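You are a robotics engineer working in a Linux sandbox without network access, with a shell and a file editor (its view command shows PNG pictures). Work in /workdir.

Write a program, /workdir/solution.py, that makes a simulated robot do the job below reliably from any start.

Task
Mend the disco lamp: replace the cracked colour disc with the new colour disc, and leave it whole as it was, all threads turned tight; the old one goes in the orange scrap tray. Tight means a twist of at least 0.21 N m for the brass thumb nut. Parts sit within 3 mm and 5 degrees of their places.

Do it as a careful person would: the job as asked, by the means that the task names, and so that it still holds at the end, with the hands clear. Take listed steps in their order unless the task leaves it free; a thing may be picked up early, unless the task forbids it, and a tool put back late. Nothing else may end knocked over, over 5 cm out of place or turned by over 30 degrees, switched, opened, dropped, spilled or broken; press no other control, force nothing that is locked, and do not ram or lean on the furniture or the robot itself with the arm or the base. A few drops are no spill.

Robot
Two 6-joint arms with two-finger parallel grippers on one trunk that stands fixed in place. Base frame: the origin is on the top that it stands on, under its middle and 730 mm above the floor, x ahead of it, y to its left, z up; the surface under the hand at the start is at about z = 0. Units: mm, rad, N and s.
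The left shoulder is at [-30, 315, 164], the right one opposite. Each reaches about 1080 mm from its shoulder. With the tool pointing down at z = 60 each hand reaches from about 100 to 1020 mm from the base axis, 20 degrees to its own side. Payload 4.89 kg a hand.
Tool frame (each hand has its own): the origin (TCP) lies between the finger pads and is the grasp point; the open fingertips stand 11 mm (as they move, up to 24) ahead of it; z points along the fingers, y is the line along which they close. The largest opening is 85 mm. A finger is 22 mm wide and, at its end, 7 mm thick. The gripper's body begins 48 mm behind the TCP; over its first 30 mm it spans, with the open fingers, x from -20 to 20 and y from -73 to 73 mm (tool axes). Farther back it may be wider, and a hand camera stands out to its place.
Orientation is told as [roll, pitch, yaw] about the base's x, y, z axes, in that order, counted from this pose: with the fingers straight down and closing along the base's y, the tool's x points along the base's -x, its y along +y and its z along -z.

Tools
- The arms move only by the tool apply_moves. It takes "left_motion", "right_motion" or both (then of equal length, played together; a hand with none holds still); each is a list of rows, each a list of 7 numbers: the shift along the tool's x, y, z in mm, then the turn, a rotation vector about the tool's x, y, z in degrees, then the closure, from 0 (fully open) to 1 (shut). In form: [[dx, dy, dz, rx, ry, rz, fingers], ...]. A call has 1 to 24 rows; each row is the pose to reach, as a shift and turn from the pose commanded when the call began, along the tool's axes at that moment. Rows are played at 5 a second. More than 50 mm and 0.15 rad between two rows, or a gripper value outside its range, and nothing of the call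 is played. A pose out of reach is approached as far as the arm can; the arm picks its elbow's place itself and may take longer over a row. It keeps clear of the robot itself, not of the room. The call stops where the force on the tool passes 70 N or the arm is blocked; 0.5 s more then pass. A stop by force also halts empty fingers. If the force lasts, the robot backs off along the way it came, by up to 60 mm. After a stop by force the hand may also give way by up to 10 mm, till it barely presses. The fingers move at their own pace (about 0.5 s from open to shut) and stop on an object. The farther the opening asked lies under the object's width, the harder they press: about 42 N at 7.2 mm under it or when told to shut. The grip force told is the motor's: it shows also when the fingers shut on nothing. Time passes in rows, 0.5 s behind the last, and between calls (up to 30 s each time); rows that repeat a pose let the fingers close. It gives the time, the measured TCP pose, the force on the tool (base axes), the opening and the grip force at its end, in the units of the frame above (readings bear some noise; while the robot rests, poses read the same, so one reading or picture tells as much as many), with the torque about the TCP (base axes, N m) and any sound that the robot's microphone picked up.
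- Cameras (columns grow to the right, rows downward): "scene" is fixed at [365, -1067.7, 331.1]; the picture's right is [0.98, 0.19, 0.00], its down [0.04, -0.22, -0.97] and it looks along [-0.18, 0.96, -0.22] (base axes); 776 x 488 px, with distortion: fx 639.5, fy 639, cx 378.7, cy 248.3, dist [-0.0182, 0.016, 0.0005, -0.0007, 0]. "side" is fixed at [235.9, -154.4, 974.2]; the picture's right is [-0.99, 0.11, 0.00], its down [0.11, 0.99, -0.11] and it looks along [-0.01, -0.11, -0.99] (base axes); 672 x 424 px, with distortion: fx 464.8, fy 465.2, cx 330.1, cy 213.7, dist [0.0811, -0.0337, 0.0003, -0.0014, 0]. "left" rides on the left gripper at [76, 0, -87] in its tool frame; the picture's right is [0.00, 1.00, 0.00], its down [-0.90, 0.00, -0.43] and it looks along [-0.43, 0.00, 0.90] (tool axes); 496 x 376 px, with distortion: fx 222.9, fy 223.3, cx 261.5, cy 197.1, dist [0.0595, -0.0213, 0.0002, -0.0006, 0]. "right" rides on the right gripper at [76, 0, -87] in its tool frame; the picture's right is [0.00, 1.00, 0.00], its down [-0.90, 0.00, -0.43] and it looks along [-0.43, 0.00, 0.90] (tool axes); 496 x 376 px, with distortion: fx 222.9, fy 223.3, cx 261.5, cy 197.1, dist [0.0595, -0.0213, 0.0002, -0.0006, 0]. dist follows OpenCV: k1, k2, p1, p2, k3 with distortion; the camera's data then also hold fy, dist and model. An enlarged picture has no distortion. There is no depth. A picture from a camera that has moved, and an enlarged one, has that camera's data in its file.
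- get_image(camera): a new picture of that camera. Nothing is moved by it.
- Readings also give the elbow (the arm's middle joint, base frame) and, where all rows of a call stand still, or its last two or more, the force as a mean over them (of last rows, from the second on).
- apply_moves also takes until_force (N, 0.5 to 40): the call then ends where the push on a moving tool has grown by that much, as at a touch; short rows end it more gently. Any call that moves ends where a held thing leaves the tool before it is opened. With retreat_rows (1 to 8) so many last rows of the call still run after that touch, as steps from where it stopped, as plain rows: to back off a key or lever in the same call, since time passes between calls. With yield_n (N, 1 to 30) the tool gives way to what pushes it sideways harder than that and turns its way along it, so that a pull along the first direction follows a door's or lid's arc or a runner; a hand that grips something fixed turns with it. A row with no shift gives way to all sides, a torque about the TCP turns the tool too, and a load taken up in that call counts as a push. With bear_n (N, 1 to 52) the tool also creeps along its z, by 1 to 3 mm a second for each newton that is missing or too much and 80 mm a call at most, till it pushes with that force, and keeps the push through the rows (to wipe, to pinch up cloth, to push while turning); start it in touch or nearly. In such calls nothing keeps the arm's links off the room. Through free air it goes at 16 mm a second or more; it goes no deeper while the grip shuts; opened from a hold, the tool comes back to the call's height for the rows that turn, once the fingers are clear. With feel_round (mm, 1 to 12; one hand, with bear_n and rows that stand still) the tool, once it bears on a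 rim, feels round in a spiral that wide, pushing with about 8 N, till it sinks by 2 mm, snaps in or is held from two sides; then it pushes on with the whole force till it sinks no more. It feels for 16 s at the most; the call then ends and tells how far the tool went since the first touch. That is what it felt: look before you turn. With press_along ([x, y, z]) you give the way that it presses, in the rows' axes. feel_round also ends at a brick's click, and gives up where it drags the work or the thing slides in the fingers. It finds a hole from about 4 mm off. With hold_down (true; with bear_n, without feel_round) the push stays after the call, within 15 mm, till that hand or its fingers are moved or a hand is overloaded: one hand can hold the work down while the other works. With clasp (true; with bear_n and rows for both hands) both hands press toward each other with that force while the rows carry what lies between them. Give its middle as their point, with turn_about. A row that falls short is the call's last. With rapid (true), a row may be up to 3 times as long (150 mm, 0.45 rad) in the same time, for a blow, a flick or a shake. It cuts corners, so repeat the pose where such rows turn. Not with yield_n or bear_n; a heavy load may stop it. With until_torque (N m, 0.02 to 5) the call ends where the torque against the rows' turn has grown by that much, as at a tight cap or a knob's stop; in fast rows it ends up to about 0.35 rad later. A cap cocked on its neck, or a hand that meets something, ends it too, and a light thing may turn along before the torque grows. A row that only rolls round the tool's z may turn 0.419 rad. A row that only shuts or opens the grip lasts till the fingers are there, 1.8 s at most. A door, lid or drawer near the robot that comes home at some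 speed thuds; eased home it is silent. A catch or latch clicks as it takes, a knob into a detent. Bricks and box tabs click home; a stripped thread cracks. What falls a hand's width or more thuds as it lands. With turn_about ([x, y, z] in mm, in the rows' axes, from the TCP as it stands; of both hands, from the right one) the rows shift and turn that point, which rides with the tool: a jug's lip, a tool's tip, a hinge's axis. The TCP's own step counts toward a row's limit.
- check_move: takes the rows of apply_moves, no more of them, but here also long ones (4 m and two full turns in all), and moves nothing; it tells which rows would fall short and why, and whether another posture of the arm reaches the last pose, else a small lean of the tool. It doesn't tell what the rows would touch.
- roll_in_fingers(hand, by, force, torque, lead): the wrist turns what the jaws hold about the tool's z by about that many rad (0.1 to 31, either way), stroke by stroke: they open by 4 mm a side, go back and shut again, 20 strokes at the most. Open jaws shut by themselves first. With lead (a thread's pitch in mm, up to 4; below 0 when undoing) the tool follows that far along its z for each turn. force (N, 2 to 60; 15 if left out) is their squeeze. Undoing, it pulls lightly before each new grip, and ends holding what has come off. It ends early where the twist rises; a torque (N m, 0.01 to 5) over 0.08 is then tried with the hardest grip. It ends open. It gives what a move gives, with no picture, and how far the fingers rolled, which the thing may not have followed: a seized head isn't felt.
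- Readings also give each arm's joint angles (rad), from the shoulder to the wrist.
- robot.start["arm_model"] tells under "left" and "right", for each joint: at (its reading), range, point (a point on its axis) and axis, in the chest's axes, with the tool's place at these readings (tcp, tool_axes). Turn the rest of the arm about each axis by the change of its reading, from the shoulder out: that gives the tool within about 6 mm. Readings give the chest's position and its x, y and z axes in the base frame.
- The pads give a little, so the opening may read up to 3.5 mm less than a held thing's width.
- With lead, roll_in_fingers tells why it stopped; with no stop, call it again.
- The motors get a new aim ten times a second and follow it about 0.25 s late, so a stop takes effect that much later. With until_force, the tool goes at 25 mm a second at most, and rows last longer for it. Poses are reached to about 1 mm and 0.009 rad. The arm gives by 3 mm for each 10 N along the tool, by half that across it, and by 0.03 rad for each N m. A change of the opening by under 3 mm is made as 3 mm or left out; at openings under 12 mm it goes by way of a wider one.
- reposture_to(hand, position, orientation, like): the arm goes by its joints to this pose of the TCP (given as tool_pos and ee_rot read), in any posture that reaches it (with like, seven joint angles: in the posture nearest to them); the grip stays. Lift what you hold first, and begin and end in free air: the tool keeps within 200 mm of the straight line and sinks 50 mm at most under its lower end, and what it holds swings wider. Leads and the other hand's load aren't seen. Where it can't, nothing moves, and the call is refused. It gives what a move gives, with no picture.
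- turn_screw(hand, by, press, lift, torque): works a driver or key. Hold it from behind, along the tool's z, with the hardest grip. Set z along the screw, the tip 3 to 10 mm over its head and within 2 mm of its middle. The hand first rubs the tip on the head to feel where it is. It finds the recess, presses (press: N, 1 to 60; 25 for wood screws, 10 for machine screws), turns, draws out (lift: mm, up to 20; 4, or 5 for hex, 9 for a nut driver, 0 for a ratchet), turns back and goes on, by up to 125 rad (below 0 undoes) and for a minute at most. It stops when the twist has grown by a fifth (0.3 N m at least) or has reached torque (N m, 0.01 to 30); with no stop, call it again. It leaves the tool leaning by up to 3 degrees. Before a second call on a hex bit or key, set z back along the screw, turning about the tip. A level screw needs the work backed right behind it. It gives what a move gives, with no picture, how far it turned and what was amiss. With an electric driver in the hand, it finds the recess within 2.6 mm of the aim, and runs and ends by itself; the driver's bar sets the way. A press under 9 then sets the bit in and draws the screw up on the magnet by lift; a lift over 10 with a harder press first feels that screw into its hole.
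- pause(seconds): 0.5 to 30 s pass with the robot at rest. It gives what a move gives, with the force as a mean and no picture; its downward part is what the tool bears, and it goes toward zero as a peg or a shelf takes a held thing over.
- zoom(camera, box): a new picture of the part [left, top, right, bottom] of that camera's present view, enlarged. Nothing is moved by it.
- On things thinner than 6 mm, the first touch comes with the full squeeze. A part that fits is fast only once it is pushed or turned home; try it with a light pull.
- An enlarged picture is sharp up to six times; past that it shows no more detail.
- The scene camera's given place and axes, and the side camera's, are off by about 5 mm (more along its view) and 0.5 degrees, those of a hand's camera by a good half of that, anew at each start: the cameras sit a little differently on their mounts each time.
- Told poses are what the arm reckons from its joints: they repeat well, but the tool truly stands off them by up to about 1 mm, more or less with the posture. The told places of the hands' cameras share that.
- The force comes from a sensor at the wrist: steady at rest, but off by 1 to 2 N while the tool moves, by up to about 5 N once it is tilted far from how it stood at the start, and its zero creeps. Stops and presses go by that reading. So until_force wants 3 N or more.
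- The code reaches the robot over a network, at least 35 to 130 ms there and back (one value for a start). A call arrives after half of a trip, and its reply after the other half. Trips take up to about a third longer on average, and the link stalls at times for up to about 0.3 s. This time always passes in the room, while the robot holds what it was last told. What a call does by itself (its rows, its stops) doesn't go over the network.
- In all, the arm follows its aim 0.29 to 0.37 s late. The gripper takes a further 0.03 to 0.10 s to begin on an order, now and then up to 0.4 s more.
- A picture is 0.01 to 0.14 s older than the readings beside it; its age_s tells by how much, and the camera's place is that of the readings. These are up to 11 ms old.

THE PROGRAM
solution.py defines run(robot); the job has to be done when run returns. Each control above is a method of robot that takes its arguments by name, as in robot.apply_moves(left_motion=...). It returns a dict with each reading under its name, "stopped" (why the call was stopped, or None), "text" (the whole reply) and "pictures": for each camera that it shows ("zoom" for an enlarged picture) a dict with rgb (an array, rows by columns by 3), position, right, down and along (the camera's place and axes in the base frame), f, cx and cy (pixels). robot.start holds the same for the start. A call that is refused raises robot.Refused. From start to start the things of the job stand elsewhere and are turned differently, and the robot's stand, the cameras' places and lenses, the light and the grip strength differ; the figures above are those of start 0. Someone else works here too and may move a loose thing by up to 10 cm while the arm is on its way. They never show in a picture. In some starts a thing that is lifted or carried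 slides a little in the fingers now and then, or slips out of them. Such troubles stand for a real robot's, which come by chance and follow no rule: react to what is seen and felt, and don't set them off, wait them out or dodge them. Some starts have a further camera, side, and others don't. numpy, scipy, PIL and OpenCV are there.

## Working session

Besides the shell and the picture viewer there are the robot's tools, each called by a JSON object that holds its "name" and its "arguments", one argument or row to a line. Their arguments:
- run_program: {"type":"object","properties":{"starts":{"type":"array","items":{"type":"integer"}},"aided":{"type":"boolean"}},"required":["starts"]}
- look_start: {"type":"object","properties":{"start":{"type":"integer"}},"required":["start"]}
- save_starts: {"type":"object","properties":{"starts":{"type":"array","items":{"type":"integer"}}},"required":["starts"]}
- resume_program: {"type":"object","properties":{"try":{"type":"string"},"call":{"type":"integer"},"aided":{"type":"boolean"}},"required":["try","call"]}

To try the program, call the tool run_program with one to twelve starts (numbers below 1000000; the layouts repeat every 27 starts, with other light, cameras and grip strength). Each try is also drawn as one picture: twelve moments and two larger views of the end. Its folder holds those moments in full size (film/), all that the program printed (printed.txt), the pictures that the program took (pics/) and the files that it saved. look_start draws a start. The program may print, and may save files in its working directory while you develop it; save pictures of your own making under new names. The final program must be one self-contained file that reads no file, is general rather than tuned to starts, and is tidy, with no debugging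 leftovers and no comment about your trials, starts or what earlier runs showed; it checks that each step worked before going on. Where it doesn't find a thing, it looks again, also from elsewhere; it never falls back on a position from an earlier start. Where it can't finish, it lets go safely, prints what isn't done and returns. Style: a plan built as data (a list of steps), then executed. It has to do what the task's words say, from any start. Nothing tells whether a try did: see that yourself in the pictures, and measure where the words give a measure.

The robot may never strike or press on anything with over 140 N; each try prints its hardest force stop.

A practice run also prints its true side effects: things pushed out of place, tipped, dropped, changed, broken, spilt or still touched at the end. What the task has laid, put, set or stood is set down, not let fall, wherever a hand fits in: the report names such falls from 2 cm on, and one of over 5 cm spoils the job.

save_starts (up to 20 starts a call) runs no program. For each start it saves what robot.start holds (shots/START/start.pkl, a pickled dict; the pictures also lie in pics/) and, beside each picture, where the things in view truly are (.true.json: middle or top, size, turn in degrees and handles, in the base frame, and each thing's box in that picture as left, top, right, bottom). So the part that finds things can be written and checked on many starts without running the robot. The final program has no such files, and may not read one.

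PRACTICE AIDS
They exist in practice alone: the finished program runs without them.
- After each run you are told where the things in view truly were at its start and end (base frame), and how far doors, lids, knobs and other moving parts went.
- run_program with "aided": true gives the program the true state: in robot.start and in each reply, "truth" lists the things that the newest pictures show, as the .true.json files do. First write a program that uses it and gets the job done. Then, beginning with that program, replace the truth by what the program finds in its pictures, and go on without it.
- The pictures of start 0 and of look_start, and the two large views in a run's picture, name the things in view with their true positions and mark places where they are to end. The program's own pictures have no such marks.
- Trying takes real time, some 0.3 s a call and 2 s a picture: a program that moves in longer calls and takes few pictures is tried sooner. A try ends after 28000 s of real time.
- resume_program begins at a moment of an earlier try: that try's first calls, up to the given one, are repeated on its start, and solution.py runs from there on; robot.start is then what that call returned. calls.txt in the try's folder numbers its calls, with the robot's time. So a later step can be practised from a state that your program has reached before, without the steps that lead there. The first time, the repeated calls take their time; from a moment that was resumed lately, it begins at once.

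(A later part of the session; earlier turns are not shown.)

{"name": "run_program", "arguments": {
  "starts": [7013,7014,7015,7016,7017,7018,7019,7020,7021,7022,7023,7024],
  "aided": false
}}

```text
start 7013: the program ran to its end; ended at 780 s after 449 calls; force stops 0; side effects: none; picture: runs/043_start7013/film.png
truly, at the start (base frame, mm): new colour disc middle [143.0, -136.0, 22.0], turned 19.0 degrees; prism dome middle [262.0, -262.0, 85.0], turned -45.0 degrees; purple dome guard middle [262.0, -262.0, 100.0], turned -45.0 degrees; red spindle cap middle [262.0, -262.0, 89.0], turned -45.0 degrees; brass thumb nut middle [214.0, -214.0, 74.0], turned -45.0 degrees; brass thumb nut middle [310.0, -310.0, 74.0], turned -45.0 degrees; cracked colour disc middle [262.0, -262.0, 71.0], turned -45.0 degrees; disco scrap top [407.0, -414.0, 13.0], turned -45.0 degrees; disco lamp leaflet middle [453.0, -18.0, 133.0], turned -41.0 degrees; disco lamp board middle [297.0, -226.0, 15.0], turned -45.0 degrees; disco lamp housing middle [262.0, -262.0, 50.0], turned -45.0 degrees; orange scrap tray middle [407.0, -414.0, 20.0], turned -45.0 degrees
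truly, at the end (base frame, mm): new colour disc middle [261.0, -261.0, 71.0], turned 20.0 degrees; prism dome middle [261.0, -262.0, 85.0], turned -45.0 degrees; purple dome guard middle [262.0, -262.0, 100.0], turned -45.0 degrees; red spindle cap middle [261.0, -262.0, 89.0], turned -45.0 degrees; brass thumb nut middle [213.0, -214.0, 74.0], turned -128.0 degrees; brass thumb nut middle [309.0, -310.0, 74.0], turned -97.0 degrees; cracked colour disc middle [410.0, -417.0, 22.0], turned -45.0 degrees; disco scrap top [407.0, -413.0, 13.0], turned -45.0 degrees; disco lamp housing middle [261.0, -262.0, 50.0], turned -45.0 degrees; disco lamp board middle [297.0, -226.0, 15.0], turned -45.0 degrees; disco lamp leaflet middle [453.0, -18.0, 133.0], turned -41.0 degrees; orange scrap tray middle [407.0, -413.0, 20.0], turned -45.0 degrees
The lamp is mended.

start 7014: the program ran to its end; ended at 779 s after 441 calls; force stops 0; side effects: none; picture: runs/043_start7014/film.png
truly, at the start (base frame, mm): new colour disc middle [100.0, -170.0, 18.0], turned 156.0 degrees; prism dome middle [262.0, -262.0, 85.0], turned -45.0 degrees; purple dome guard middle [262.0, -262.0, 100.0], turned -45.0 degrees; red spindle cap middle [262.0, -262.0, 89.0], turned -45.0 degrees; brass thumb nut middle [214.0, -214.0, 74.0], turned -45.0 degrees; brass thumb nut middle [310.0, -310.0, 74.0], turned -45.0 degrees; cracked colour disc middle [262.0, -262.0, 71.0], turned -45.0 degrees; disco scrap top [407.0, -414.0, 13.0], turned -45.0 degrees; disco lamp leaflet middle [439.0, -3.0, 133.0], turned -46.0 degrees; orange scrap tray middle [407.0, -414.0, 20.0], turned -45.0 degrees; disco lamp board middle [297.0, -226.0, 15.0], turned -45.0 degrees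; disco lamp housing middle [262.0, -262.0, 50.0], turned -45.0 degrees
truly, at the end (base frame, mm): new colour disc middle [261.0, -261.0, 71.0], turned 156.0 degrees; prism dome middle [262.0, -261.0, 85.0], turned -45.0 degrees; purple dome guard middle [262.0, -261.0, 100.0], turned -45.0 degrees; red spindle cap middle [261.0, -261.0, 89.0], turned -45.0 degrees; brass thumb nut middle [213.0, -213.0, 74.0], turned -125.0 degrees; brass thumb nut middle [310.0, -309.0, 74.0], turned -111.0 degrees; cracked colour disc middle [407.0, -414.0, 22.0], turned -45.0 degrees; disco scrap top [407.0, -413.0, 13.0], turned -45.0 degrees; disco lamp housing middle [261.0, -261.0, 50.0], turned -45.0 degrees; disco lamp board middle [297.0, -225.0, 15.0], turned -45.0 degrees; disco lamp leaflet middle [439.0, -3.0, 133.0], turned -46.0 degrees; orange scrap tray middle [407.0, -413.0, 20.0], turned -45.0 degrees
The lamp is mended.

start 7015: the program ran to its end; ended at 821 s after 441 calls; force stops 0; side effects: none; picture: runs/043_start7015/film.png
truly, at the start (base frame, mm): new colour disc middle [283.0, 257.0, 18.0], turned 150.0 degrees; prism dome middle [250.0, 80.0, 85.0], turned -90.0 degrees; purple dome guard middle [250.0, 80.0, 100.0], turned -90.0 degrees; red spindle cap middle [250.0, 80.0, 89.0], turned -90.0 degrees; brass thumb nut middle [250.0, 148.0, 74.0], turned -90.0 degrees; brass thumb nut middle [250.0, 12.0, 74.0], turned -90.0 degrees; cracked colour disc middle [250.0, 80.0, 71.0], turned -90.0 degrees; disco scrap top [245.0, -130.0, 13.0], turned -90.0 degrees; disco lamp leaflet middle [553.0, 257.0, 133.0], turned -87.0 degrees; disco lamp board middle [300.0, 80.0, 15.0], turned -90.0 degrees; disco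 lamp housing middle [250.0, 80.0, 50.0], turned -90.0 degrees; orange scrap tray middle [245.0, -130.0, 20.0], turned -90.0 degrees
truly, at the end (base frame, mm): new colour disc middle [249.0, 79.0, 71.0], turned 155.0 degrees; prism dome middle [249.0, 79.0, 85.0], turned -91.0 degrees; purple dome guard middle [249.0, 79.0, 100.0], turned -90.0 degrees; red spindle cap middle [249.0, 79.0, 89.0], turned -90.0 degrees; brass thumb nut middle [249.0, 147.0, 74.0], turned -157.0 degrees; brass thumb nut middle [249.0, 11.0, 74.0], turned -155.0 degrees; cracked colour disc middle [245.0, -133.0, 22.0], turned -90.0 degrees; disco scrap top [245.0, -130.0, 13.0], turned -90.0 degrees; disco lamp housing middle [249.0, 79.0, 50.0], turned -90.0 degrees; disco lamp board middle [300.0, 80.0, 15.0], turned -90.0 degrees; disco lamp leaflet middle [553.0, 257.0, 133.0], turned -87.0 degrees; orange scrap tray middle [245.0, -130.0, 20.0], turned -90.0 degrees
The lamp is mended.

start 7016: the program ran to its end; ended at 803 s after 446 calls; force stops 0; side effects: none; picture: runs/043_start7016/film.png
truly, at the start (base frame, mm): new colour disc middle [77.0, -155.0, 18.0], turned 171.0 degrees; prism dome middle [262.0, -262.0, 85.0], turned -45.0 degrees; purple dome guard middle [262.0, -262.0, 100.0], turned -45.0 degrees; red spindle cap middle [262.0, -262.0, 89.0], turned -45.0 degrees; brass thumb nut middle [214.0, -214.0, 74.0], turned -45.0 degrees; brass thumb nut middle [310.0, -310.0, 74.0], turned -45.0 degrees; cracked colour disc middle [262.0, -262.0, 71.0], turned -45.0 degrees; disco scrap top [407.0, -414.0, 13.0], turned -45.0 degrees; disco lamp leaflet middle [476.0, -4.0, 133.0], turned -55.0 degrees; orange scrap tray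 middle [407.0, -414.0, 20.0], turned -45.0 degrees; disco lamp board middle [297.0, -226.0, 15.0], turned -45.0 degrees; disco lamp housing middle [262.0, -262.0, 50.0], turned -45.0 degrees
truly, at the end (base frame, mm): new colour disc middle [262.0, -261.0, 71.0], turned 170.0 degrees; prism dome middle [262.0, -261.0, 85.0], turned -44.0 degrees; purple dome guard middle [261.0, -261.0, 100.0], turned -45.0 degrees; red spindle cap middle [262.0, -261.0, 89.0], turned -45.0 degrees; brass thumb nut middle [213.0, -213.0, 74.0], turned -122.0 degrees; brass thumb nut middle [310.0, -309.0, 74.0], turned -92.0 degrees; cracked colour disc middle [411.0, -418.0, 22.0], turned -45.0 degrees; disco scrap top [407.0, -413.0, 13.0], turned -45.0 degrees; disco lamp housing middle [262.0, -261.0, 50.0], turned -45.0 degrees; disco lamp board middle [298.0, -226.0, 15.0], turned -45.0 degrees; disco lamp leaflet middle [476.0, -4.0, 133.0], turned -55.0 degrees; orange scrap tray middle [407.0, -413.0, 20.0], turned -45.0 degrees
The lamp is mended.

start 7017: the program ran to its end; ended at 805 s after 468 calls; force stops 0; side effects: none; picture: runs/043_start7017/film.png
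truly, at the start (base frame, mm): new colour disc middle [175.0, -90.0, 18.0], turned 70.0 degrees; prism dome middle [262.0, -262.0, 85.0], turned -45.0 degrees; purple dome guard middle [262.0, -262.0, 100.0], turned -45.0 degrees; red spindle cap middle [262.0, -262.0, 89.0], turned -45.0 degrees; brass thumb nut middle [214.0, -214.0, 74.0], turned -45.0 degrees; brass thumb nut middle [310.0, -310.0, 74.0], turned -45.0 degrees; cracked colour disc middle [262.0, -262.0, 71.0], turned -45.0 degrees; disco scrap top [407.0, -414.0, 13.0], turned -45.0 degrees; disco lamp leaflet middle [450.0, 9.0, 133.0], turned -55.0 degrees; disco lamp housing middle [262.0, -262.0, 50.0], turned -45.0 degrees; disco lamp board middle [297.0, -226.0, 15.0], turned -45.0 degrees; orange scrap tray middle [407.0, -414.0, 20.0], turned -45.0 degrees
truly, at the end (base frame, mm): new colour disc middle [262.0, -260.0, 71.0], turned 68.0 degrees; prism dome middle [262.0, -260.0, 85.0], turned -45.0 degrees; purple dome guard middle [262.0, -260.0, 100.0], turned -45.0 degrees; red spindle cap middle [261.0, -260.0, 89.0], turned -45.0 degrees; brass thumb nut middle [213.0, -212.0, 74.0], turned -125.0 degrees; brass thumb nut middle [309.0, -308.0, 74.0], turned -88.0 degrees; cracked colour disc middle [410.0, -413.0, 22.0], turned -45.0 degrees; disco scrap top [407.0, -412.0, 13.0], turned -45.0 degrees; disco lamp housing middle [261.0, -260.0, 50.0], turned -45.0 degrees; disco lamp board middle [298.0, -225.0, 15.0], turned -45.0 degrees; disco lamp leaflet middle [450.0, 9.0, 133.0], turned -55.0 degrees; orange scrap tray middle [407.0, -412.0, 20.0], turned -45.0 degrees
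fit new disc: the fingers missed the new disc
The lamp is mended.

start 7018: the program ran to its end; ended at 774 s after 469 calls; force stops 0; side effects: none; picture: runs/043_start7018/film.png
truly, at the start (base frame, mm): new colour disc middle [210.0, 258.0, 18.0], turned 113.0 degrees; prism dome middle [250.0, 80.0, 85.0], turned -90.0 degrees; purple dome guard middle [250.0, 80.0, 100.0], turned -90.0 degrees; red spindle cap middle [250.0, 80.0, 89.0], turned -90.0 degrees; brass thumb nut middle [250.0, 148.0, 74.0], turned -90.0 degrees; brass thumb nut middle [250.0, 12.0, 74.0], turned -90.0 degrees; cracked colour disc middle [250.0, 80.0, 71.0], turned -90.0 degrees; disco scrap top [245.0, -130.0, 13.0], turned -90.0 degrees; disco lamp leaflet middle [565.0, 240.0, 133.0], turned -98.0 degrees; disco lamp housing middle [250.0, 80.0, 50.0], turned -90.0 degrees; disco lamp board middle [300.0, 80.0, 15.0], turned -90.0 degrees; orange scrap tray middle [245.0, -130.0, 20.0], turned -90.0 degrees
truly, at the end (base frame, mm): new colour disc middle [250.0, 81.0, 71.0], turned 112.0 degrees; prism dome middle [251.0, 81.0, 85.0], turned -90.0 degrees; purple dome guard middle [250.0, 81.0, 100.0], turned -90.0 degrees; red spindle cap middle [250.0, 81.0, 89.0], turned -90.0 degrees; brass thumb nut middle [250.0, 149.0, 74.0], turned -157.0 degrees; brass thumb nut middle [250.0, 13.0, 74.0], turned -158.0 degrees; cracked colour disc middle [244.0, -133.0, 22.0], turned -90.0 degrees; disco scrap top [245.0, -129.0, 13.0], turned -90.0 degrees; disco lamp housing middle [250.0, 81.0, 50.0], turned -90.0 degrees; disco lamp board middle [301.0, 80.0, 15.0], turned -90.0 degrees; disco lamp leaflet middle [565.0, 240.0, 133.0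], turned -98.0 degrees; orange scrap tray middle [245.0, -129.0, 20.0], turned -90.0 degrees
The lamp is mended.

start 7019: the program ran to its end; ended at 813 s after 451 calls; force stops 0; side effects: none; picture: runs/043_start7019/film.png
truly, at the start (base frame, mm): new colour disc middle [151.0, -122.0, 18.0], turned 147.0 degrees; prism dome middle [262.0, -262.0, 85.0], turned -45.0 degrees; purple dome guard middle [262.0, -262.0, 100.0], turned -45.0 degrees; red spindle cap middle [262.0, -262.0, 89.0], turned -45.0 degrees; brass thumb nut middle [214.0, -214.0, 74.0], turned -45.0 degrees; brass thumb nut middle [310.0, -310.0, 74.0], turned -45.0 degrees; cracked colour disc middle [262.0, -262.0, 71.0], turned -45.0 degrees; disco scrap top [407.0, -414.0, 13.0], turned -45.0 degrees; orange scrap tray middle [407.0, -414.0, 20.0], turned -45.0 degrees; disco lamp leaflet middle [487.0, 10.0, 133.0], turned -51.0 degrees; disco lamp housing middle [262.0, -262.0, 50.0], turned -45.0 degrees; disco lamp board middle [297.0, -226.0, 15.0], turned -45.0 degrees
truly, at the end (base frame, mm): new colour disc middle [260.0, -261.0, 71.0], turned 148.0 degrees; prism dome middle [260.0, -262.0, 85.0], turned -45.0 degrees; purple dome guard middle [260.0, -262.0, 100.0], turned -45.0 degrees; red spindle cap middle [260.0, -261.0, 89.0], turned -45.0 degrees; brass thumb nut middle [212.0, -213.0, 74.0], turned -125.0 degrees; brass thumb nut middle [308.0, -310.0, 74.0], turned -95.0 degrees; cracked colour disc middle [406.0, -417.0, 22.0], turned -45.0 degrees; disco scrap top [406.0, -413.0, 13.0], turned -45.0 degrees; disco lamp housing middle [260.0, -261.0, 50.0], turned -45.0 degrees; disco lamp board middle [296.0, -226.0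, 15.0], turned -45.0 degrees; disco lamp leaflet middle [487.0, 10.0, 133.0], turned -51.0 degrees; orange scrap tray middle [406.0, -413.0, 20.0], turned -45.0 degrees
The lamp is mended.

start 7020: the program ran to its end; ended at 784 s after 443 calls; force stops 0; side effects: none; picture: runs/043_start7020/film.png
truly, at the start (base frame, mm): new colour disc middle [115.0, -168.0, 18.0], turned 166.0 degrees; prism dome middle [262.0, -262.0, 85.0], turned -45.0 degrees; purple dome guard middle [262.0, -262.0, 100.0], turned -45.0 degrees; red spindle cap middle [262.0, -262.0, 89.0], turned -45.0 degrees; brass thumb nut middle [214.0, -214.0, 74.0], turned -45.0 degrees; brass thumb nut middle [310.0, -310.0, 74.0], turned -45.0 degrees; cracked colour disc middle [262.0, -262.0, 71.0], turned -45.0 degrees; disco scrap top [407.0, -414.0, 13.0], turned -45.0 degrees; disco lamp leaflet middle [461.0, -15.0, 133.0], turned -42.0 degrees; orange scrap tray middle [407.0, -414.0, 20.0], turned -45.0 degrees; disco lamp housing middle [262.0, -262.0, 50.0], turned -45.0 degrees; disco lamp board middle [297.0, -226.0, 15.0], turned -45.0 degrees
truly, at the end (base frame, mm): new colour disc middle [263.0, -261.0, 71.0], turned 166.0 degrees; prism dome middle [264.0, -262.0, 85.0], turned -45.0 degrees; purple dome guard middle [263.0, -262.0, 100.0], turned -45.0 degrees; red spindle cap middle [263.0, -261.0, 89.0], turned -45.0 degrees; brass thumb nut middle [215.0, -213.0, 74.0], turned -153.0 degrees; brass thumb nut middle [312.0, -309.0, 74.0], turned -80.0 degrees; cracked colour disc middle [411.0, -414.0, 22.0], turned -45.0 degrees; disco scrap top [409.0, -413.0, 13.0], turned -45.0 degrees; disco lamp housing middle [263.0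, -261.0, 50.0], turned -45.0 degrees; disco lamp board middle [299.0, -226.0, 15.0], turned -45.0 degrees; disco lamp leaflet middle [461.0, -15.0, 133.0], turned -42.0 degrees; orange scrap tray middle [409.0, -413.0, 20.0], turned -45.0 degrees
The lamp is mended.

start 7021: the program ran to its end; ended at 805 s after 444 calls; force stops 0; side effects: none; picture: runs/043_start7021/film.png
truly, at the start (base frame, mm): new colour disc middle [182.0, -95.0, 18.0], turned -52.0 degrees; prism dome middle [262.0, -262.0, 85.0], turned -45.0 degrees; purple dome guard middle [262.0, -262.0, 100.0], turned -45.0 degrees; red spindle cap middle [262.0, -262.0, 89.0], turned -45.0 degrees; brass thumb nut middle [214.0, -214.0, 74.0], turned -45.0 degrees; brass thumb nut middle [310.0, -310.0, 74.0], turned -45.0 degrees; cracked colour disc middle [262.0, -262.0, 71.0], turned -45.0 degrees; disco scrap top [407.0, -414.0, 13.0], turned -45.0 degrees; disco lamp leaflet middle [486.0, 4.0, 133.0], turned -53.0 degrees; disco lamp board middle [297.0, -226.0, 15.0], turned -45.0 degrees; orange scrap tray middle [407.0, -414.0, 20.0], turned -45.0 degrees; disco lamp housing middle [262.0, -262.0, 50.0], turned -45.0 degrees
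truly, at the end (base frame, mm): new colour disc middle [264.0, -262.0, 71.0], turned -52.0 degrees; prism dome middle [263.0, -262.0, 85.0], turned -43.0 degrees; purple dome guard middle [263.0, -262.0, 100.0], turned -44.0 degrees; red spindle cap middle [263.0, -262.0, 89.0], turned -44.0 degrees; brass thumb nut middle [214.0, -214.0, 74.0], turned -112.0 degrees; brass thumb nut middle [312.0, -309.0, 74.0], turned -94.0 degrees; cracked colour disc middle [411.0, -414.0, 22.0], turned -45.0 degrees; disco scrap top [409.0, -413.0, 13.0], turned -45.0 degrees; disco lamp housing middle [263.0, -262.0, 50.0], turned -44.0 degrees; disco lamp board middle [299.0, -226.0, 15.0], turned -45.0 degrees; disco lamp leaflet middle [486.0, 4.0, 133.0], turned -53.0 degrees; orange scrap tray middle [409.0, -413.0, 20.0], turned -45.0 degrees
The lamp is mended.

start 7022: the program ran to its end; ended at 771 s after 447 calls; force stops 0; side effects: none; picture: runs/043_start7022/film.png
truly, at the start (base frame, mm): new colour disc middle [156.0, -139.0, 18.0], turned 170.0 degrees; prism dome middle [262.0, -262.0, 85.0], turned -45.0 degrees; purple dome guard middle [262.0, -262.0, 100.0], turned -45.0 degrees; red spindle cap middle [262.0, -262.0, 89.0], turned -45.0 degrees; brass thumb nut middle [214.0, -214.0, 74.0], turned -45.0 degrees; brass thumb nut middle [310.0, -310.0, 74.0], turned -45.0 degrees; cracked colour disc middle [262.0, -262.0, 71.0], turned -45.0 degrees; disco scrap top [407.0, -414.0, 13.0], turned -45.0 degrees; disco lamp leaflet middle [453.0, 1.0, 133.0], turned -44.0 degrees; orange scrap tray middle [407.0, -414.0, 20.0], turned -45.0 degrees; disco lamp housing middle [262.0, -262.0, 50.0], turned -45.0 degrees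; disco lamp board middle [297.0, -226.0, 15.0], turned -45.0 degrees
truly, at the end (base frame, mm): new colour disc middle [264.0, -261.0, 71.0], turned 170.0 degrees; prism dome middle [264.0, -261.0, 85.0], turned -44.0 degrees; purple dome guard middle [264.0, -262.0, 100.0], turned -45.0 degrees; red spindle cap middle [264.0, -261.0, 89.0], turned -44.0 degrees; brass thumb nut middle [215.0, -214.0, 74.0], turned -66.0 degrees; brass thumb nut middle [312.0, -309.0, 74.0], turned -83.0 degrees; cracked colour disc middle [410.0, -414.0, 22.0], turned -45.0 degrees; disco scrap top [409.0, -413.0, 13.0], turned -45.0 degrees; disco lamp housing middle [264.0, -261.0, 50.0], turned -45.0 degrees; disco lamp board middle [299.0, -226.0, 15.0], turned -45.0 degrees; disco lamp leaflet middle [453.0, 1.0, 133.0], turned -44.0 degrees; orange scrap tray middle [409.0, -413.0, 20.0], turned -45.0 degrees
The lamp is mended.

start 7023: the program ran to its end; ended at 807 s after 470 calls; force stops 0; side effects: none; picture: runs/043_start7023/film.png
truly, at the start (base frame, mm): new colour disc middle [114.0, -157.0, 22.0], turned 95.0 degrees; prism dome middle [262.0, -262.0, 85.0], turned -45.0 degrees; purple dome guard middle [262.0, -262.0, 100.0], turned -45.0 degrees; red spindle cap middle [262.0, -262.0, 89.0], turned -45.0 degrees; brass thumb nut middle [214.0, -214.0, 74.0], turned -45.0 degrees; brass thumb nut middle [310.0, -310.0, 74.0], turned -45.0 degrees; cracked colour disc middle [262.0, -262.0, 71.0], turned -45.0 degrees; disco scrap top [407.0, -414.0, 13.0], turned -45.0 degrees; disco lamp leaflet middle [477.0, -6.0, 133.0], turned -55.0 degrees; disco lamp housing middle [262.0, -262.0, 50.0], turned -45.0 degrees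; orange scrap tray middle [407.0, -414.0, 20.0], turned -45.0 degrees; disco lamp board middle [297.0, -226.0, 15.0], turned -45.0 degrees
truly, at the end (base frame, mm): new colour disc middle [264.0, -261.0, 71.0], turned 96.0 degrees; prism dome middle [264.0, -261.0, 85.0], turned -41.0 degrees; purple dome guard middle [264.0, -261.0, 100.0], turned -45.0 degrees; red spindle cap middle [264.0, -261.0, 89.0], turned -44.0 degrees; brass thumb nut middle [215.0, -214.0, 74.0], turned -167.0 degrees; brass thumb nut middle [312.0, -309.0, 74.0], turned -108.0 degrees; cracked colour disc middle [410.0, -414.0, 22.0], turned -45.0 degrees; disco scrap top [409.0, -413.0, 13.0], turned -45.0 degrees; disco lamp housing middle [264.0, -261.0, 50.0], turned -45.0 degrees; disco lamp board middle [299.0, -226.0, 15.0], turned -45.0 degrees; disco lamp leaflet middle [477.0, -6.0, 133.0], turned -55.0 degrees; orange scrap tray middle [409.0, -413.0, 20.0], turned -45.0 degrees
The lamp is mended.

start 7024: the program ran to its end; ended at 788 s after 464 calls; force stops 0; side effects: none; picture: runs/043_start7024/film.png
truly, at the start (base frame, mm): new colour disc middle [289.0, 271.0, 18.0], turned -71.0 degrees; prism dome middle [250.0, 80.0, 85.0], turned -90.0 degrees; purple dome guard middle [250.0, 80.0, 100.0], turned -90.0 degrees; red spindle cap middle [250.0, 80.0, 89.0], turned -90.0 degrees; brass thumb nut middle [250.0, 148.0, 74.0], turned -90.0 degrees; brass thumb nut middle [250.0, 12.0, 74.0], turned -90.0 degrees; cracked colour disc middle [250.0, 80.0, 71.0], turned -90.0 degrees; disco scrap top [245.0, -130.0, 13.0], turned -90.0 degrees; disco lamp leaflet middle [593.0, 186.0, 133.0], turned -81.0 degrees; disco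 lamp board middle [300.0, 80.0, 15.0], turned -90.0 degrees; orange scrap tray middle [245.0, -130.0, 20.0], turned -90.0 degrees; disco lamp housing middle [250.0, 80.0, 50.0], turned -90.0 degrees
truly, at the end (base frame, mm): new colour disc middle [252.0, 79.0, 71.0], turned -70.0 degrees; prism dome middle [251.0, 79.0, 85.0], turned -89.0 degrees; purple dome guard middle [251.0, 78.0, 100.0], turned -90.0 degrees; red spindle cap middle [251.0, 79.0, 89.0], turned -90.0 degrees; brass thumb nut middle [251.0, 147.0, 74.0], turned -152.0 degrees; brass thumb nut middle [251.0, 11.0, 74.0], turned -158.0 degrees; cracked colour disc middle [249.0, -134.0, 22.0], turned -90.0 degrees; disco scrap top [246.0, -131.0, 13.0], turned -90.0 degrees; disco lamp housing middle [251.0, 79.0, 50.0], turned -90.0 degrees; disco lamp board middle [302.0, 79.0, 15.0], turned -90.0 degrees; disco lamp leaflet middle [593.0, 186.0, 133.0], turned -81.0 degrees; orange scrap tray middle [246.0, -131.0, 20.0], turned -90.0 degrees
fit guard: the fingers met something on the way to the guard
The lamp is mended.
```

{"name": "run_program", "arguments": {
  "starts": [90103,90104,90105,90106,90107,90108,90109,90110,90111,90112,90113,90114],
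  "aided": false
}}

```text
start 90103: the program ran to its end; ended at 806 s after 442 calls; force stops 0; side effects: none; picture: runs/044_start90103/film.png
truly, at the start (base frame, mm): new colour disc middle [289.0, 271.0, 18.0], turned -71.0 degrees; prism dome middle [250.0, 80.0, 85.0], turned -90.0 degrees; purple dome guard middle [250.0, 80.0, 100.0], turned -90.0 degrees; red spindle cap middle [250.0, 80.0, 89.0], turned -90.0 degrees; brass thumb nut middle [250.0, 148.0, 74.0], turned -90.0 degrees; brass thumb nut middle [250.0, 12.0, 74.0], turned -90.0 degrees; cracked colour disc middle [250.0, 80.0, 71.0], turned -90.0 degrees; disco scrap top [245.0, -130.0, 13.0], turned -90.0 degrees; disco lamp leaflet middle [593.0, 186.0, 133.0], turned -81.0 degrees; disco lamp board middle [300.0, 80.0, 15.0], turned -90.0 degrees; disco lamp housing middle [250.0, 80.0, 50.0], turned -90.0 degrees; orange scrap tray middle [245.0, -130.0, 20.0], turned -90.0 degrees
truly, at the end (base frame, mm): new colour disc middle [249.0, 79.0, 71.0], turned -70.0 degrees; prism dome middle [249.0, 80.0, 85.0], turned -91.0 degrees; purple dome guard middle [249.0, 79.0, 100.0], turned -91.0 degrees; red spindle cap middle [249.0, 80.0, 89.0], turned -91.0 degrees; brass thumb nut middle [250.0, 148.0, 74.0], turned -158.0 degrees; brass thumb nut middle [248.0, 12.0, 74.0], turned -174.0 degrees; cracked colour disc middle [245.0, -133.0, 22.0], turned -90.0 degrees; disco scrap top [245.0, -130.0, 13.0], turned -90.0 degrees; disco lamp housing middle [249.0, 80.0, 50.0], turned -91.0 degrees; disco lamp board middle [300.0, 80.0, 15.0], turned -90.0 degrees; disco lamp leaflet middle [593.0, 186.0, 133.0], turned -81.0 degrees; orange scrap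 tray middle [245.0, -130.0, 20.0], turned -90.0 degrees
The lamp is mended.

start 90104: the program ran to its end; ended at 772 s after 456 calls; force stops 0; side effects: none; picture: runs/044_start90104/film.png
truly, at the start (base frame, mm): new colour disc middle [122.0, -163.0, 18.0], turned 148.0 degrees; prism dome middle [262.0, -262.0, 85.0], turned -45.0 degrees; purple dome guard middle [262.0, -262.0, 100.0], turned -45.0 degrees; red spindle cap middle [262.0, -262.0, 89.0], turned -45.0 degrees; brass thumb nut middle [214.0, -214.0, 74.0], turned -45.0 degrees; brass thumb nut middle [310.0, -310.0, 74.0], turned -45.0 degrees; cracked colour disc middle [262.0, -262.0, 71.0], turned -45.0 degrees; disco scrap top [407.0, -414.0, 13.0], turned -45.0 degrees; disco lamp leaflet middle [476.0, -12.0, 133.0], turned -51.0 degrees; disco lamp housing middle [262.0, -262.0, 50.0], turned -45.0 degrees; orange scrap tray middle [407.0, -414.0, 20.0], turned -45.0 degrees; disco lamp board middle [297.0, -226.0, 15.0], turned -45.0 degrees
truly, at the end (base frame, mm): new colour disc middle [263.0, -261.0, 71.0], turned 149.0 degrees; prism dome middle [263.0, -261.0, 85.0], turned -45.0 degrees; purple dome guard middle [262.0, -262.0, 100.0], turned -45.0 degrees; red spindle cap middle [262.0, -261.0, 89.0], turned -44.0 degrees; brass thumb nut middle [214.0, -214.0, 74.0], turned -103.0 degrees; brass thumb nut middle [311.0, -309.0, 74.0], turned -113.0 degrees; cracked colour disc middle [409.0, -414.0, 22.0], turned -45.0 degrees; disco scrap top [408.0, -413.0, 13.0], turned -45.0 degrees; disco lamp housing middle [262.0, -261.0, 50.0], turned -45.0 degrees; disco lamp board middle [298.0, -226.0, 15.0], turned -45.0 degrees; disco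 lamp leaflet middle [476.0, -12.0, 133.0], turned -51.0 degrees; orange scrap tray middle [408.0, -413.0, 20.0], turned -45.0 degrees
The lamp is mended.

start 90105: the program ran to its end; ended at 834 s after 466 calls; force stops 0; side effects: none; picture: runs/044_start90105/film.png
truly, at the start (base frame, mm): new colour disc middle [130.0, -157.0, 18.0], turned -64.0 degrees; prism dome middle [262.0, -262.0, 85.0], turned -45.0 degrees; purple dome guard middle [262.0, -262.0, 100.0], turned -45.0 degrees; red spindle cap middle [262.0, -262.0, 89.0], turned -45.0 degrees; brass thumb nut middle [214.0, -214.0, 74.0], turned -45.0 degrees; brass thumb nut middle [310.0, -310.0, 74.0], turned -45.0 degrees; cracked colour disc middle [262.0, -262.0, 71.0], turned -45.0 degrees; disco scrap top [407.0, -414.0, 13.0], turned -45.0 degrees; disco lamp leaflet middle [438.0, -13.0, 133.0], turned -42.0 degrees; orange scrap tray middle [407.0, -414.0, 20.0], turned -45.0 degrees; disco lamp board middle [297.0, -226.0, 15.0], turned -45.0 degrees
truly, at the end (base frame, mm): new colour disc middle [262.0, -261.0, 71.0], turned -65.0 degrees; prism dome middle [263.0, -261.0, 85.0], turned -38.0 degrees; purple dome guard middle [263.0, -261.0, 100.0], turned -45.0 degrees; red spindle cap middle [262.0, -260.0, 89.0], turned -66.0 degrees; brass thumb nut middle [214.0, -213.0, 74.0], turned -88.0 degrees; brass thumb nut middle [310.0, -308.0, 74.0], turned -111.0 degrees; cracked colour disc middle [410.0, -414.0, 22.0], turned -45.0 degrees; disco scrap top [407.0, -413.0, 13.0], turned -45.0 degrees; disco lamp housing middle [262.0, -260.0, 50.0], turned -45.0 degrees; disco lamp board middle [298.0, -225.0, 15.0], turned -45.0 degrees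; disco lamp leaflet middle [438.0, -13.0, 133.0], turned -42.0 degrees; orange scrap tray middle [407.0, -413.0, 20.0], turned -45.0 degrees
set_aside guard: stopped in row 6 (right hand): the held thing left the tool; the commanded pose is now the measured one
The lamp is mended.

start 90106: the program ran to its end; ended at 791 s after 448 calls; force stops 0; side effects: none; picture: runs/044_start90106/film.png
truly, at the start (base frame, mm): new colour disc middle [325.0, 284.0, 18.0], turned -15.0 degrees; prism dome middle [250.0, 80.0, 85.0], turned -90.0 degrees; purple dome guard middle [250.0, 80.0, 100.0], turned -90.0 degrees; red spindle cap middle [250.0, 80.0, 89.0], turned -90.0 degrees; brass thumb nut middle [250.0, 148.0, 74.0], turned -90.0 degrees; brass thumb nut middle [250.0, 12.0, 74.0], turned -90.0 degrees; cracked colour disc middle [250.0, 80.0, 71.0], turned -90.0 degrees; disco scrap top [245.0, -130.0, 13.0], turned -90.0 degrees; disco lamp leaflet middle [601.0, 154.0, 133.0], turned -87.0 degrees; disco lamp board middle [300.0, 80.0, 15.0], turned -90.0 degrees; disco lamp housing middle [250.0, 80.0, 50.0], turned -90.0 degrees; orange scrap tray middle [245.0, -130.0, 20.0], turned -90.0 degrees
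truly, at the end (base frame, mm): new colour disc middle [252.0, 82.0, 71.0], turned -16.0 degrees; prism dome middle [252.0, 81.0, 85.0], turned -89.0 degrees; purple dome guard middle [252.0, 81.0, 100.0], turned -90.0 degrees; red spindle cap middle [252.0, 81.0, 89.0], turned -90.0 degrees; brass thumb nut middle [252.0, 149.0, 74.0], turned 120.0 degrees; brass thumb nut middle [252.0, 13.0, 74.0], turned -128.0 degrees; cracked colour disc middle [246.0, -133.0, 22.0], turned -90.0 degrees; disco scrap top [247.0, -130.0, 13.0], turned -90.0 degrees; disco lamp housing middle [252.0, 81.0, 50.0], turned -90.0 degrees; disco lamp board middle [302.0, 80.0, 15.0], turned -90.0 degrees; disco lamp leaflet middle [601.0, 154.0, 133.0], turned -87.0 degrees; orange scrap tray middle [247.0, -130.0, 20.0], turned -90.0 degrees
The lamp is mended.

start 90107: the program ran to its end; ended at 778 s after 478 calls; force stops 0; side effects: none; picture: runs/044_start90107/film.png
truly, at the start (base frame, mm): new colour disc middle [200.0, 274.0, 18.0], turned -170.0 degrees; prism dome middle [250.0, 80.0, 85.0], turned -90.0 degrees; purple dome guard middle [250.0, 80.0, 100.0], turned -90.0 degrees; red spindle cap middle [250.0, 80.0, 89.0], turned -90.0 degrees; brass thumb nut middle [250.0, 148.0, 74.0], turned -90.0 degrees; brass thumb nut middle [250.0, 12.0, 74.0], turned -90.0 degrees; cracked colour disc middle [250.0, 80.0, 71.0], turned -90.0 degrees; disco scrap top [245.0, -130.0, 13.0], turned -90.0 degrees; disco lamp leaflet middle [586.0, 190.0, 133.0], turned -80.0 degrees; disco lamp board middle [300.0, 80.0, 15.0], turned -90.0 degrees; orange scrap tray middle [245.0, -130.0, 20.0], turned -90.0 degrees; disco lamp housing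 middle [250.0, 80.0, 50.0], turned -90.0 degrees
truly, at the end (base frame, mm): new colour disc middle [252.0, 81.0, 71.0], turned -140.0 degrees; prism dome middle [252.0, 81.0, 85.0], turned -90.0 degrees; purple dome guard middle [252.0, 81.0, 100.0], turned -90.0 degrees; brass thumb nut middle [252.0, 149.0, 74.0], turned 149.0 degrees; brass thumb nut middle [252.0, 13.0, 74.0], turned -137.0 degrees; cracked colour disc middle [245.0, -133.0, 22.0], turned -90.0 degrees; disco scrap top [246.0, -130.0, 13.0], turned -90.0 degrees; disco lamp housing middle [252.0, 81.0, 50.0], turned -90.0 degrees; disco lamp board middle [302.0, 80.0, 15.0], turned -90.0 degrees; disco lamp leaflet middle [586.0, 190.0, 133.0], turned -80.0 degrees; orange scrap tray middle [246.0, -130.0, 20.0], turned -90.0 degrees
The lamp is mended.

start 90108: the program ran to its end; ended at 785 s after 443 calls; force stops 0; side effects: none; picture: runs/044_start90108/film.png
truly, at the start (base frame, mm): new colour disc middle [103.0, -174.0, 18.0], turned -173.0 degrees; prism dome middle [262.0, -262.0, 85.0], turned -45.0 degrees; purple dome guard middle [262.0, -262.0, 100.0], turned -45.0 degrees; red spindle cap middle [262.0, -262.0, 89.0], turned -45.0 degrees; brass thumb nut middle [214.0, -214.0, 74.0], turned -45.0 degrees; brass thumb nut middle [310.0, -310.0, 74.0], turned -45.0 degrees; cracked colour disc middle [262.0, -262.0, 71.0], turned -45.0 degrees; disco scrap top [407.0, -414.0, 13.0], turned -45.0 degrees; disco lamp leaflet middle [470.0, -6.0, 133.0], turned -45.0 degrees; orange scrap tray middle [407.0, -414.0, 20.0], turned -45.0 degrees; disco lamp board middle [297.0, -226.0, 15.0], turned -45.0 degrees
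truly, at the end (base frame, mm): new colour disc middle [263.0, -261.0, 71.0], turned -172.0 degrees; prism dome middle [264.0, -261.0, 85.0], turned -44.0 degrees; purple dome guard middle [264.0, -261.0, 100.0], turned -45.0 degrees; red spindle cap middle [263.0, -261.0, 89.0], turned -44.0 degrees; brass thumb nut middle [214.0, -213.0, 74.0], turned -125.0 degrees; brass thumb nut middle [311.0, -308.0, 74.0], turned -113.0 degrees; cracked colour disc middle [410.0, -414.0, 22.0], turned -45.0 degrees; disco scrap top [408.0, -413.0, 13.0], turned -45.0 degrees; disco lamp housing middle [263.0, -261.0, 50.0], turned -44.0 degrees; disco lamp board middle [298.0, -225.0, 15.0], turned -45.0 degrees; disco lamp leaflet middle [470.0, -6.0, 133.0], turned -45.0 degrees; orange scrap tray middle [408.0, -413.0, 20.0], turned -45.0 degrees
The lamp is mended.

start 90109: the program ran to its end; ended at 760 s after 478 calls; force stops 0; side effects: none; picture: runs/044_start90109/film.png
truly, at the start (base frame, mm): new colour disc middle [201.0, 241.0, 18.0], turned -24.0 degrees; prism dome middle [250.0, 80.0, 85.0], turned -90.0 degrees; purple dome guard middle [250.0, 80.0, 100.0], turned -90.0 degrees; red spindle cap middle [250.0, 80.0, 89.0], turned -90.0 degrees; brass thumb nut middle [250.0, 148.0, 74.0], turned -90.0 degrees; brass thumb nut middle [250.0, 12.0, 74.0], turned -90.0 degrees; cracked colour disc middle [250.0, 80.0, 71.0], turned -90.0 degrees; disco scrap top [245.0, -130.0, 13.0], turned -90.0 degrees; disco lamp leaflet middle [601.0, 111.0, 133.0], turned -84.0 degrees
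truly, at the end (base frame, mm): new colour disc middle [249.0, 79.0, 71.0], turned -23.0 degrees; prism dome middle [250.0, 79.0, 85.0], turned -89.0 degrees; purple dome guard middle [249.0, 78.0, 100.0], turned -90.0 degrees; red spindle cap middle [249.0, 79.0, 89.0], turned -90.0 degrees; brass thumb nut middle [249.0, 147.0, 74.0], turned -155.0 degrees; brass thumb nut middle [250.0, 11.0, 74.0], turned -160.0 degrees; cracked colour disc middle [245.0, -133.0, 22.0], turned -90.0 degrees; disco scrap top [245.0, -131.0, 13.0], turned -90.0 degrees; disco lamp housing middle [249.0, 79.0, 50.0], turned -90.0 degrees; disco lamp board middle [300.0, 79.0, 15.0], turned -90.0 degrees; disco lamp leaflet middle [601.0, 111.0, 133.0], turned -84.0 degrees; orange scrap tray middle [245.0, -131.0, 20.0], turned -90.0 degrees
The lamp is mended.

start 90110: the program ran to its end; ended at 780 s after 456 calls; force stops 0; side effects: none; picture: runs/044_start90110/film.png
truly, at the start (base frame, mm): new colour disc middle [90.0, -165.0, 18.0], turned -131.0 degrees; prism dome middle [262.0, -262.0, 85.0], turned -45.0 degrees; purple dome guard middle [262.0, -262.0, 100.0], turned -45.0 degrees; red spindle cap middle [262.0, -262.0, 89.0], turned -45.0 degrees; brass thumb nut middle [214.0, -214.0, 74.0], turned -45.0 degrees; brass thumb nut middle [310.0, -310.0, 74.0], turned -45.0 degrees; cracked colour disc middle [262.0, -262.0, 71.0], turned -45.0 degrees; disco scrap top [407.0, -414.0, 13.0], turned -45.0 degrees; disco lamp leaflet middle [457.0, 4.0, 133.0], turned -43.0 degrees; orange scrap tray middle [407.0, -414.0, 20.0], turned -45.0 degrees; disco lamp housing middle [262.0, -262.0, 50.0], turned -45.0 degrees; disco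 lamp board middle [297.0, -226.0, 15.0], turned -45.0 degrees
truly, at the end (base frame, mm): new colour disc middle [261.0, -260.0, 71.0], turned -116.0 degrees; prism dome middle [262.0, -261.0, 85.0], turned -45.0 degrees; purple dome guard middle [262.0, -261.0, 100.0], turned -45.0 degrees; red spindle cap middle [261.0, -261.0, 89.0], turned -44.0 degrees; brass thumb nut middle [213.0, -213.0, 74.0], turned -107.0 degrees; brass thumb nut middle [309.0, -309.0, 74.0], turned -79.0 degrees; cracked colour disc middle [410.0, -413.0, 22.0], turned -44.0 degrees; disco scrap top [407.0, -413.0, 13.0], turned -45.0 degrees; disco lamp housing middle [261.0, -261.0, 50.0], turned -45.0 degrees; disco lamp board middle [297.0, -225.0, 15.0], turned -45.0 degrees; disco lamp leaflet middle [457.0, 4.0, 133.0], turned -43.0 degrees; orange scrap tray middle [407.0, -413.0, 20.0], turned -45.0 degrees
set_aside guard: stopped in row 8 (right hand): the held thing left the tool; the commanded pose is now the measured one
The lamp is mended.

start 90111: the program ran to its end; ended at 833 s after 447 calls; force stops 0; side effects: none; picture: runs/044_start90111/film.png
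truly, at the start (base frame, mm): new colour disc middle [166.0, -81.0, 18.0], turned -153.0 degrees; prism dome middle [262.0, -262.0, 85.0], turned -45.0 degrees; purple dome guard middle [262.0, -262.0, 100.0], turned -45.0 degrees; red spindle cap middle [262.0, -262.0, 89.0], turned -45.0 degrees; brass thumb nut middle [214.0, -214.0, 74.0], turned -45.0 degrees; brass thumb nut middle [310.0, -310.0, 74.0], turned -45.0 degrees; cracked colour disc middle [262.0, -262.0, 71.0], turned -45.0 degrees; disco scrap top [407.0, -414.0, 13.0], turned -45.0 degrees; orange scrap tray middle [407.0, -414.0, 20.0], turned -45.0 degrees; disco lamp leaflet middle [440.0, 8.0, 133.0], turned -45.0 degrees; disco lamp housing middle [262.0, -262.0, 50.0], turned -45.0 degrees; disco lamp board middle [297.0, -226.0, 15.0], turned -45.0 degrees
truly, at the end (base frame, mm): new colour disc middle [262.0, -262.0, 71.0], turned -154.0 degrees; prism dome middle [262.0, -262.0, 85.0], turned -39.0 degrees; purple dome guard middle [262.0, -263.0, 100.0], turned -45.0 degrees; red spindle cap middle [262.0, -262.0, 89.0], turned -45.0 degrees; brass thumb nut middle [213.0, -214.0, 74.0], turned -126.0 degrees; brass thumb nut middle [310.0, -310.0, 74.0], turned -93.0 degrees; cracked colour disc middle [409.0, -415.0, 22.0], turned -45.0 degrees; disco scrap top [408.0, -414.0, 13.0], turned -45.0 degrees; disco lamp housing middle [262.0, -262.0, 50.0], turned -45.0 degrees; disco lamp board middle [298.0, -226.0, 15.0], turned -45.0 degrees; disco lamp leaflet middle [440.0, 8.0, 133.0], turned -45.0 degrees; orange scrap tray middle [408.0, -414.0, 20.0], turned -45.0 degrees
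The lamp is mended.

start 90112: the program ran to its end; ended at 843 s after 519 calls; force stops 0; side effects: none; picture: runs/044_start90112/film.png
truly, at the start (base frame, mm): new colour disc middle [115.0, -155.0, 22.0], turned 135.0 degrees; prism dome middle [262.0, -262.0, 85.0], turned -45.0 degrees; purple dome guard middle [262.0, -262.0, 100.0], turned -45.0 degrees; red spindle cap middle [262.0, -262.0, 89.0], turned -45.0 degrees; brass thumb nut middle [214.0, -214.0, 74.0], turned -45.0 degrees; brass thumb nut middle [310.0, -310.0, 74.0], turned -45.0 degrees; cracked colour disc middle [262.0, -262.0, 71.0], turned -45.0 degrees; disco scrap top [407.0, -414.0, 13.0], turned -45.0 degrees; orange scrap tray middle [407.0, -414.0, 20.0], turned -45.0 degrees; disco lamp leaflet middle [459.0, -11.0, 133.0], turned -38.0 degrees; disco lamp housing middle [262.0, -262.0, 50.0], turned -45.0 degrees; disco lamp board middle [297.0, -226.0, 15.0], turned -45.0 degrees
truly, at the end (base frame, mm): new colour disc middle [263.0, -261.0, 71.0], turned 134.0 degrees; prism dome middle [264.0, -261.0, 85.0], turned -45.0 degrees; purple dome guard middle [263.0, -262.0, 100.0], turned -45.0 degrees; red spindle cap middle [263.0, -261.0, 89.0], turned -66.0 degrees; brass thumb nut middle [214.0, -213.0, 74.0], turned -112.0 degrees; brass thumb nut middle [311.0, -309.0, 74.0], turned -93.0 degrees; cracked colour disc middle [410.0, -415.0, 22.0], turned -45.0 degrees; disco scrap top [408.0, -413.0, 13.0], turned -45.0 degrees; disco lamp housing middle [263.0, -261.0, 50.0], turned -45.0 degrees; disco lamp board middle [298.0, -226.0, 15.0], turned -45.0 degrees; disco lamp leaflet middle [459.0, -11.0, 133.0], turned -38.0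 degrees; orange scrap tray middle [408.0, -413.0, 20.0], turned -45.0 degrees
set_aside guard: stopped in row 12 (right hand): the held thing left the tool; the commanded pose is now the measured one
fit guard: stopped in row 12 (right hand): the held thing left the tool; the commanded pose is now the measured one
The lamp is mended.

start 90113: the program ran to its end; ended at 816 s after 442 calls; force stops 0; side effects: none; picture: runs/044_start90113/film.png
truly, at the start (base frame, mm): new colour disc middle [215.0, -78.0, 18.0], turned 46.0 degrees; prism dome middle [262.0, -262.0, 85.0], turned -45.0 degrees; purple dome guard middle [262.0, -262.0, 100.0], turned -45.0 degrees; red spindle cap middle [262.0, -262.0, 89.0], turned -45.0 degrees; brass thumb nut middle [214.0, -214.0, 74.0], turned -45.0 degrees; brass thumb nut middle [310.0, -310.0, 74.0], turned -45.0 degrees; cracked colour disc middle [262.0, -262.0, 71.0], turned -45.0 degrees; disco scrap top [407.0, -414.0, 13.0], turned -45.0 degrees; disco lamp leaflet middle [430.0, 11.0, 133.0], turned -39.0 degrees; orange scrap tray middle [407.0, -414.0, 20.0], turned -45.0 degrees; disco lamp board middle [297.0, -226.0, 15.0], turned -45.0 degrees; disco lamp housing middle [262.0, -262.0, 50.0], turned -45.0 degrees
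truly, at the end (base frame, mm): new colour disc middle [261.0, -260.0, 71.0], turned 46.0 degrees; prism dome middle [262.0, -259.0, 85.0], turned -45.0 degrees; purple dome guard middle [261.0, -259.0, 100.0], turned -46.0 degrees; red spindle cap middle [262.0, -259.0, 89.0], turned -45.0 degrees; brass thumb nut middle [214.0, -211.0, 74.0], turned -79.0 degrees; brass thumb nut middle [310.0, -308.0, 74.0], turned -84.0 degrees; cracked colour disc middle [407.0, -413.0, 22.0], turned -45.0 degrees; disco scrap top [407.0, -413.0, 13.0], turned -45.0 degrees; disco lamp housing middle [262.0, -259.0, 50.0], turned -45.0 degrees; disco lamp board middle [297.0, -225.0, 15.0], turned -45.0 degrees; disco lamp leaflet middle [430.0, 11.0, 133.0], turned -39.0 degrees; orange scrap tray middle [407.0, -413.0, 20.0], turned -45.0 degrees
The lamp is mended.

start 90114: the program ran to its end; ended at 797 s after 441 calls; force stops 0; side effects: none; picture: runs/044_start90114/film.png
truly, at the start (base frame, mm): new colour disc middle [289.0, 286.0, 18.0], turned -34.0 degrees; prism dome middle [250.0, 80.0, 85.0], turned -90.0 degrees; purple dome guard middle [250.0, 80.0, 100.0], turned -90.0 degrees; red spindle cap middle [250.0, 80.0, 89.0], turned -90.0 degrees; brass thumb nut middle [250.0, 148.0, 74.0], turned -90.0 degrees; brass thumb nut middle [250.0, 12.0, 74.0], turned -90.0 degrees; cracked colour disc middle [250.0, 80.0, 71.0], turned -90.0 degrees; disco scrap top [245.0, -130.0, 13.0], turned -90.0 degrees; disco lamp leaflet middle [585.0, 147.0, 133.0], turned -81.0 degrees; disco lamp board middle [300.0, 80.0, 15.0], turned -90.0 degrees; orange scrap tray middle [245.0, -130.0, 20.0], turned -90.0 degrees; disco lamp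 housing middle [250.0, 80.0, 50.0], turned -90.0 degrees
truly, at the end (base frame, mm): new colour disc middle [250.0, 79.0, 71.0], turned -33.0 degrees; prism dome middle [250.0, 79.0, 85.0], turned -90.0 degrees; purple dome guard middle [250.0, 79.0, 100.0], turned -90.0 degrees; red spindle cap middle [250.0, 79.0, 89.0], turned -89.0 degrees; brass thumb nut middle [249.0, 147.0, 74.0], turned -153.0 degrees; brass thumb nut middle [250.0, 11.0, 74.0], turned -141.0 degrees; cracked colour disc middle [246.0, -134.0, 22.0], turned -90.0 degrees; disco scrap top [246.0, -131.0, 13.0], turned -90.0 degrees; disco lamp housing middle [250.0, 79.0, 50.0], turned -90.0 degrees; disco lamp board middle [301.0, 79.0, 15.0], turned -90.0 degrees; disco lamp leaflet middle [585.0, 147.0, 133.0], turned -81.0 degrees; orange scrap tray middle [246.0, -131.0, 20.0], turned -90.0 degrees
The lamp is mended.
```

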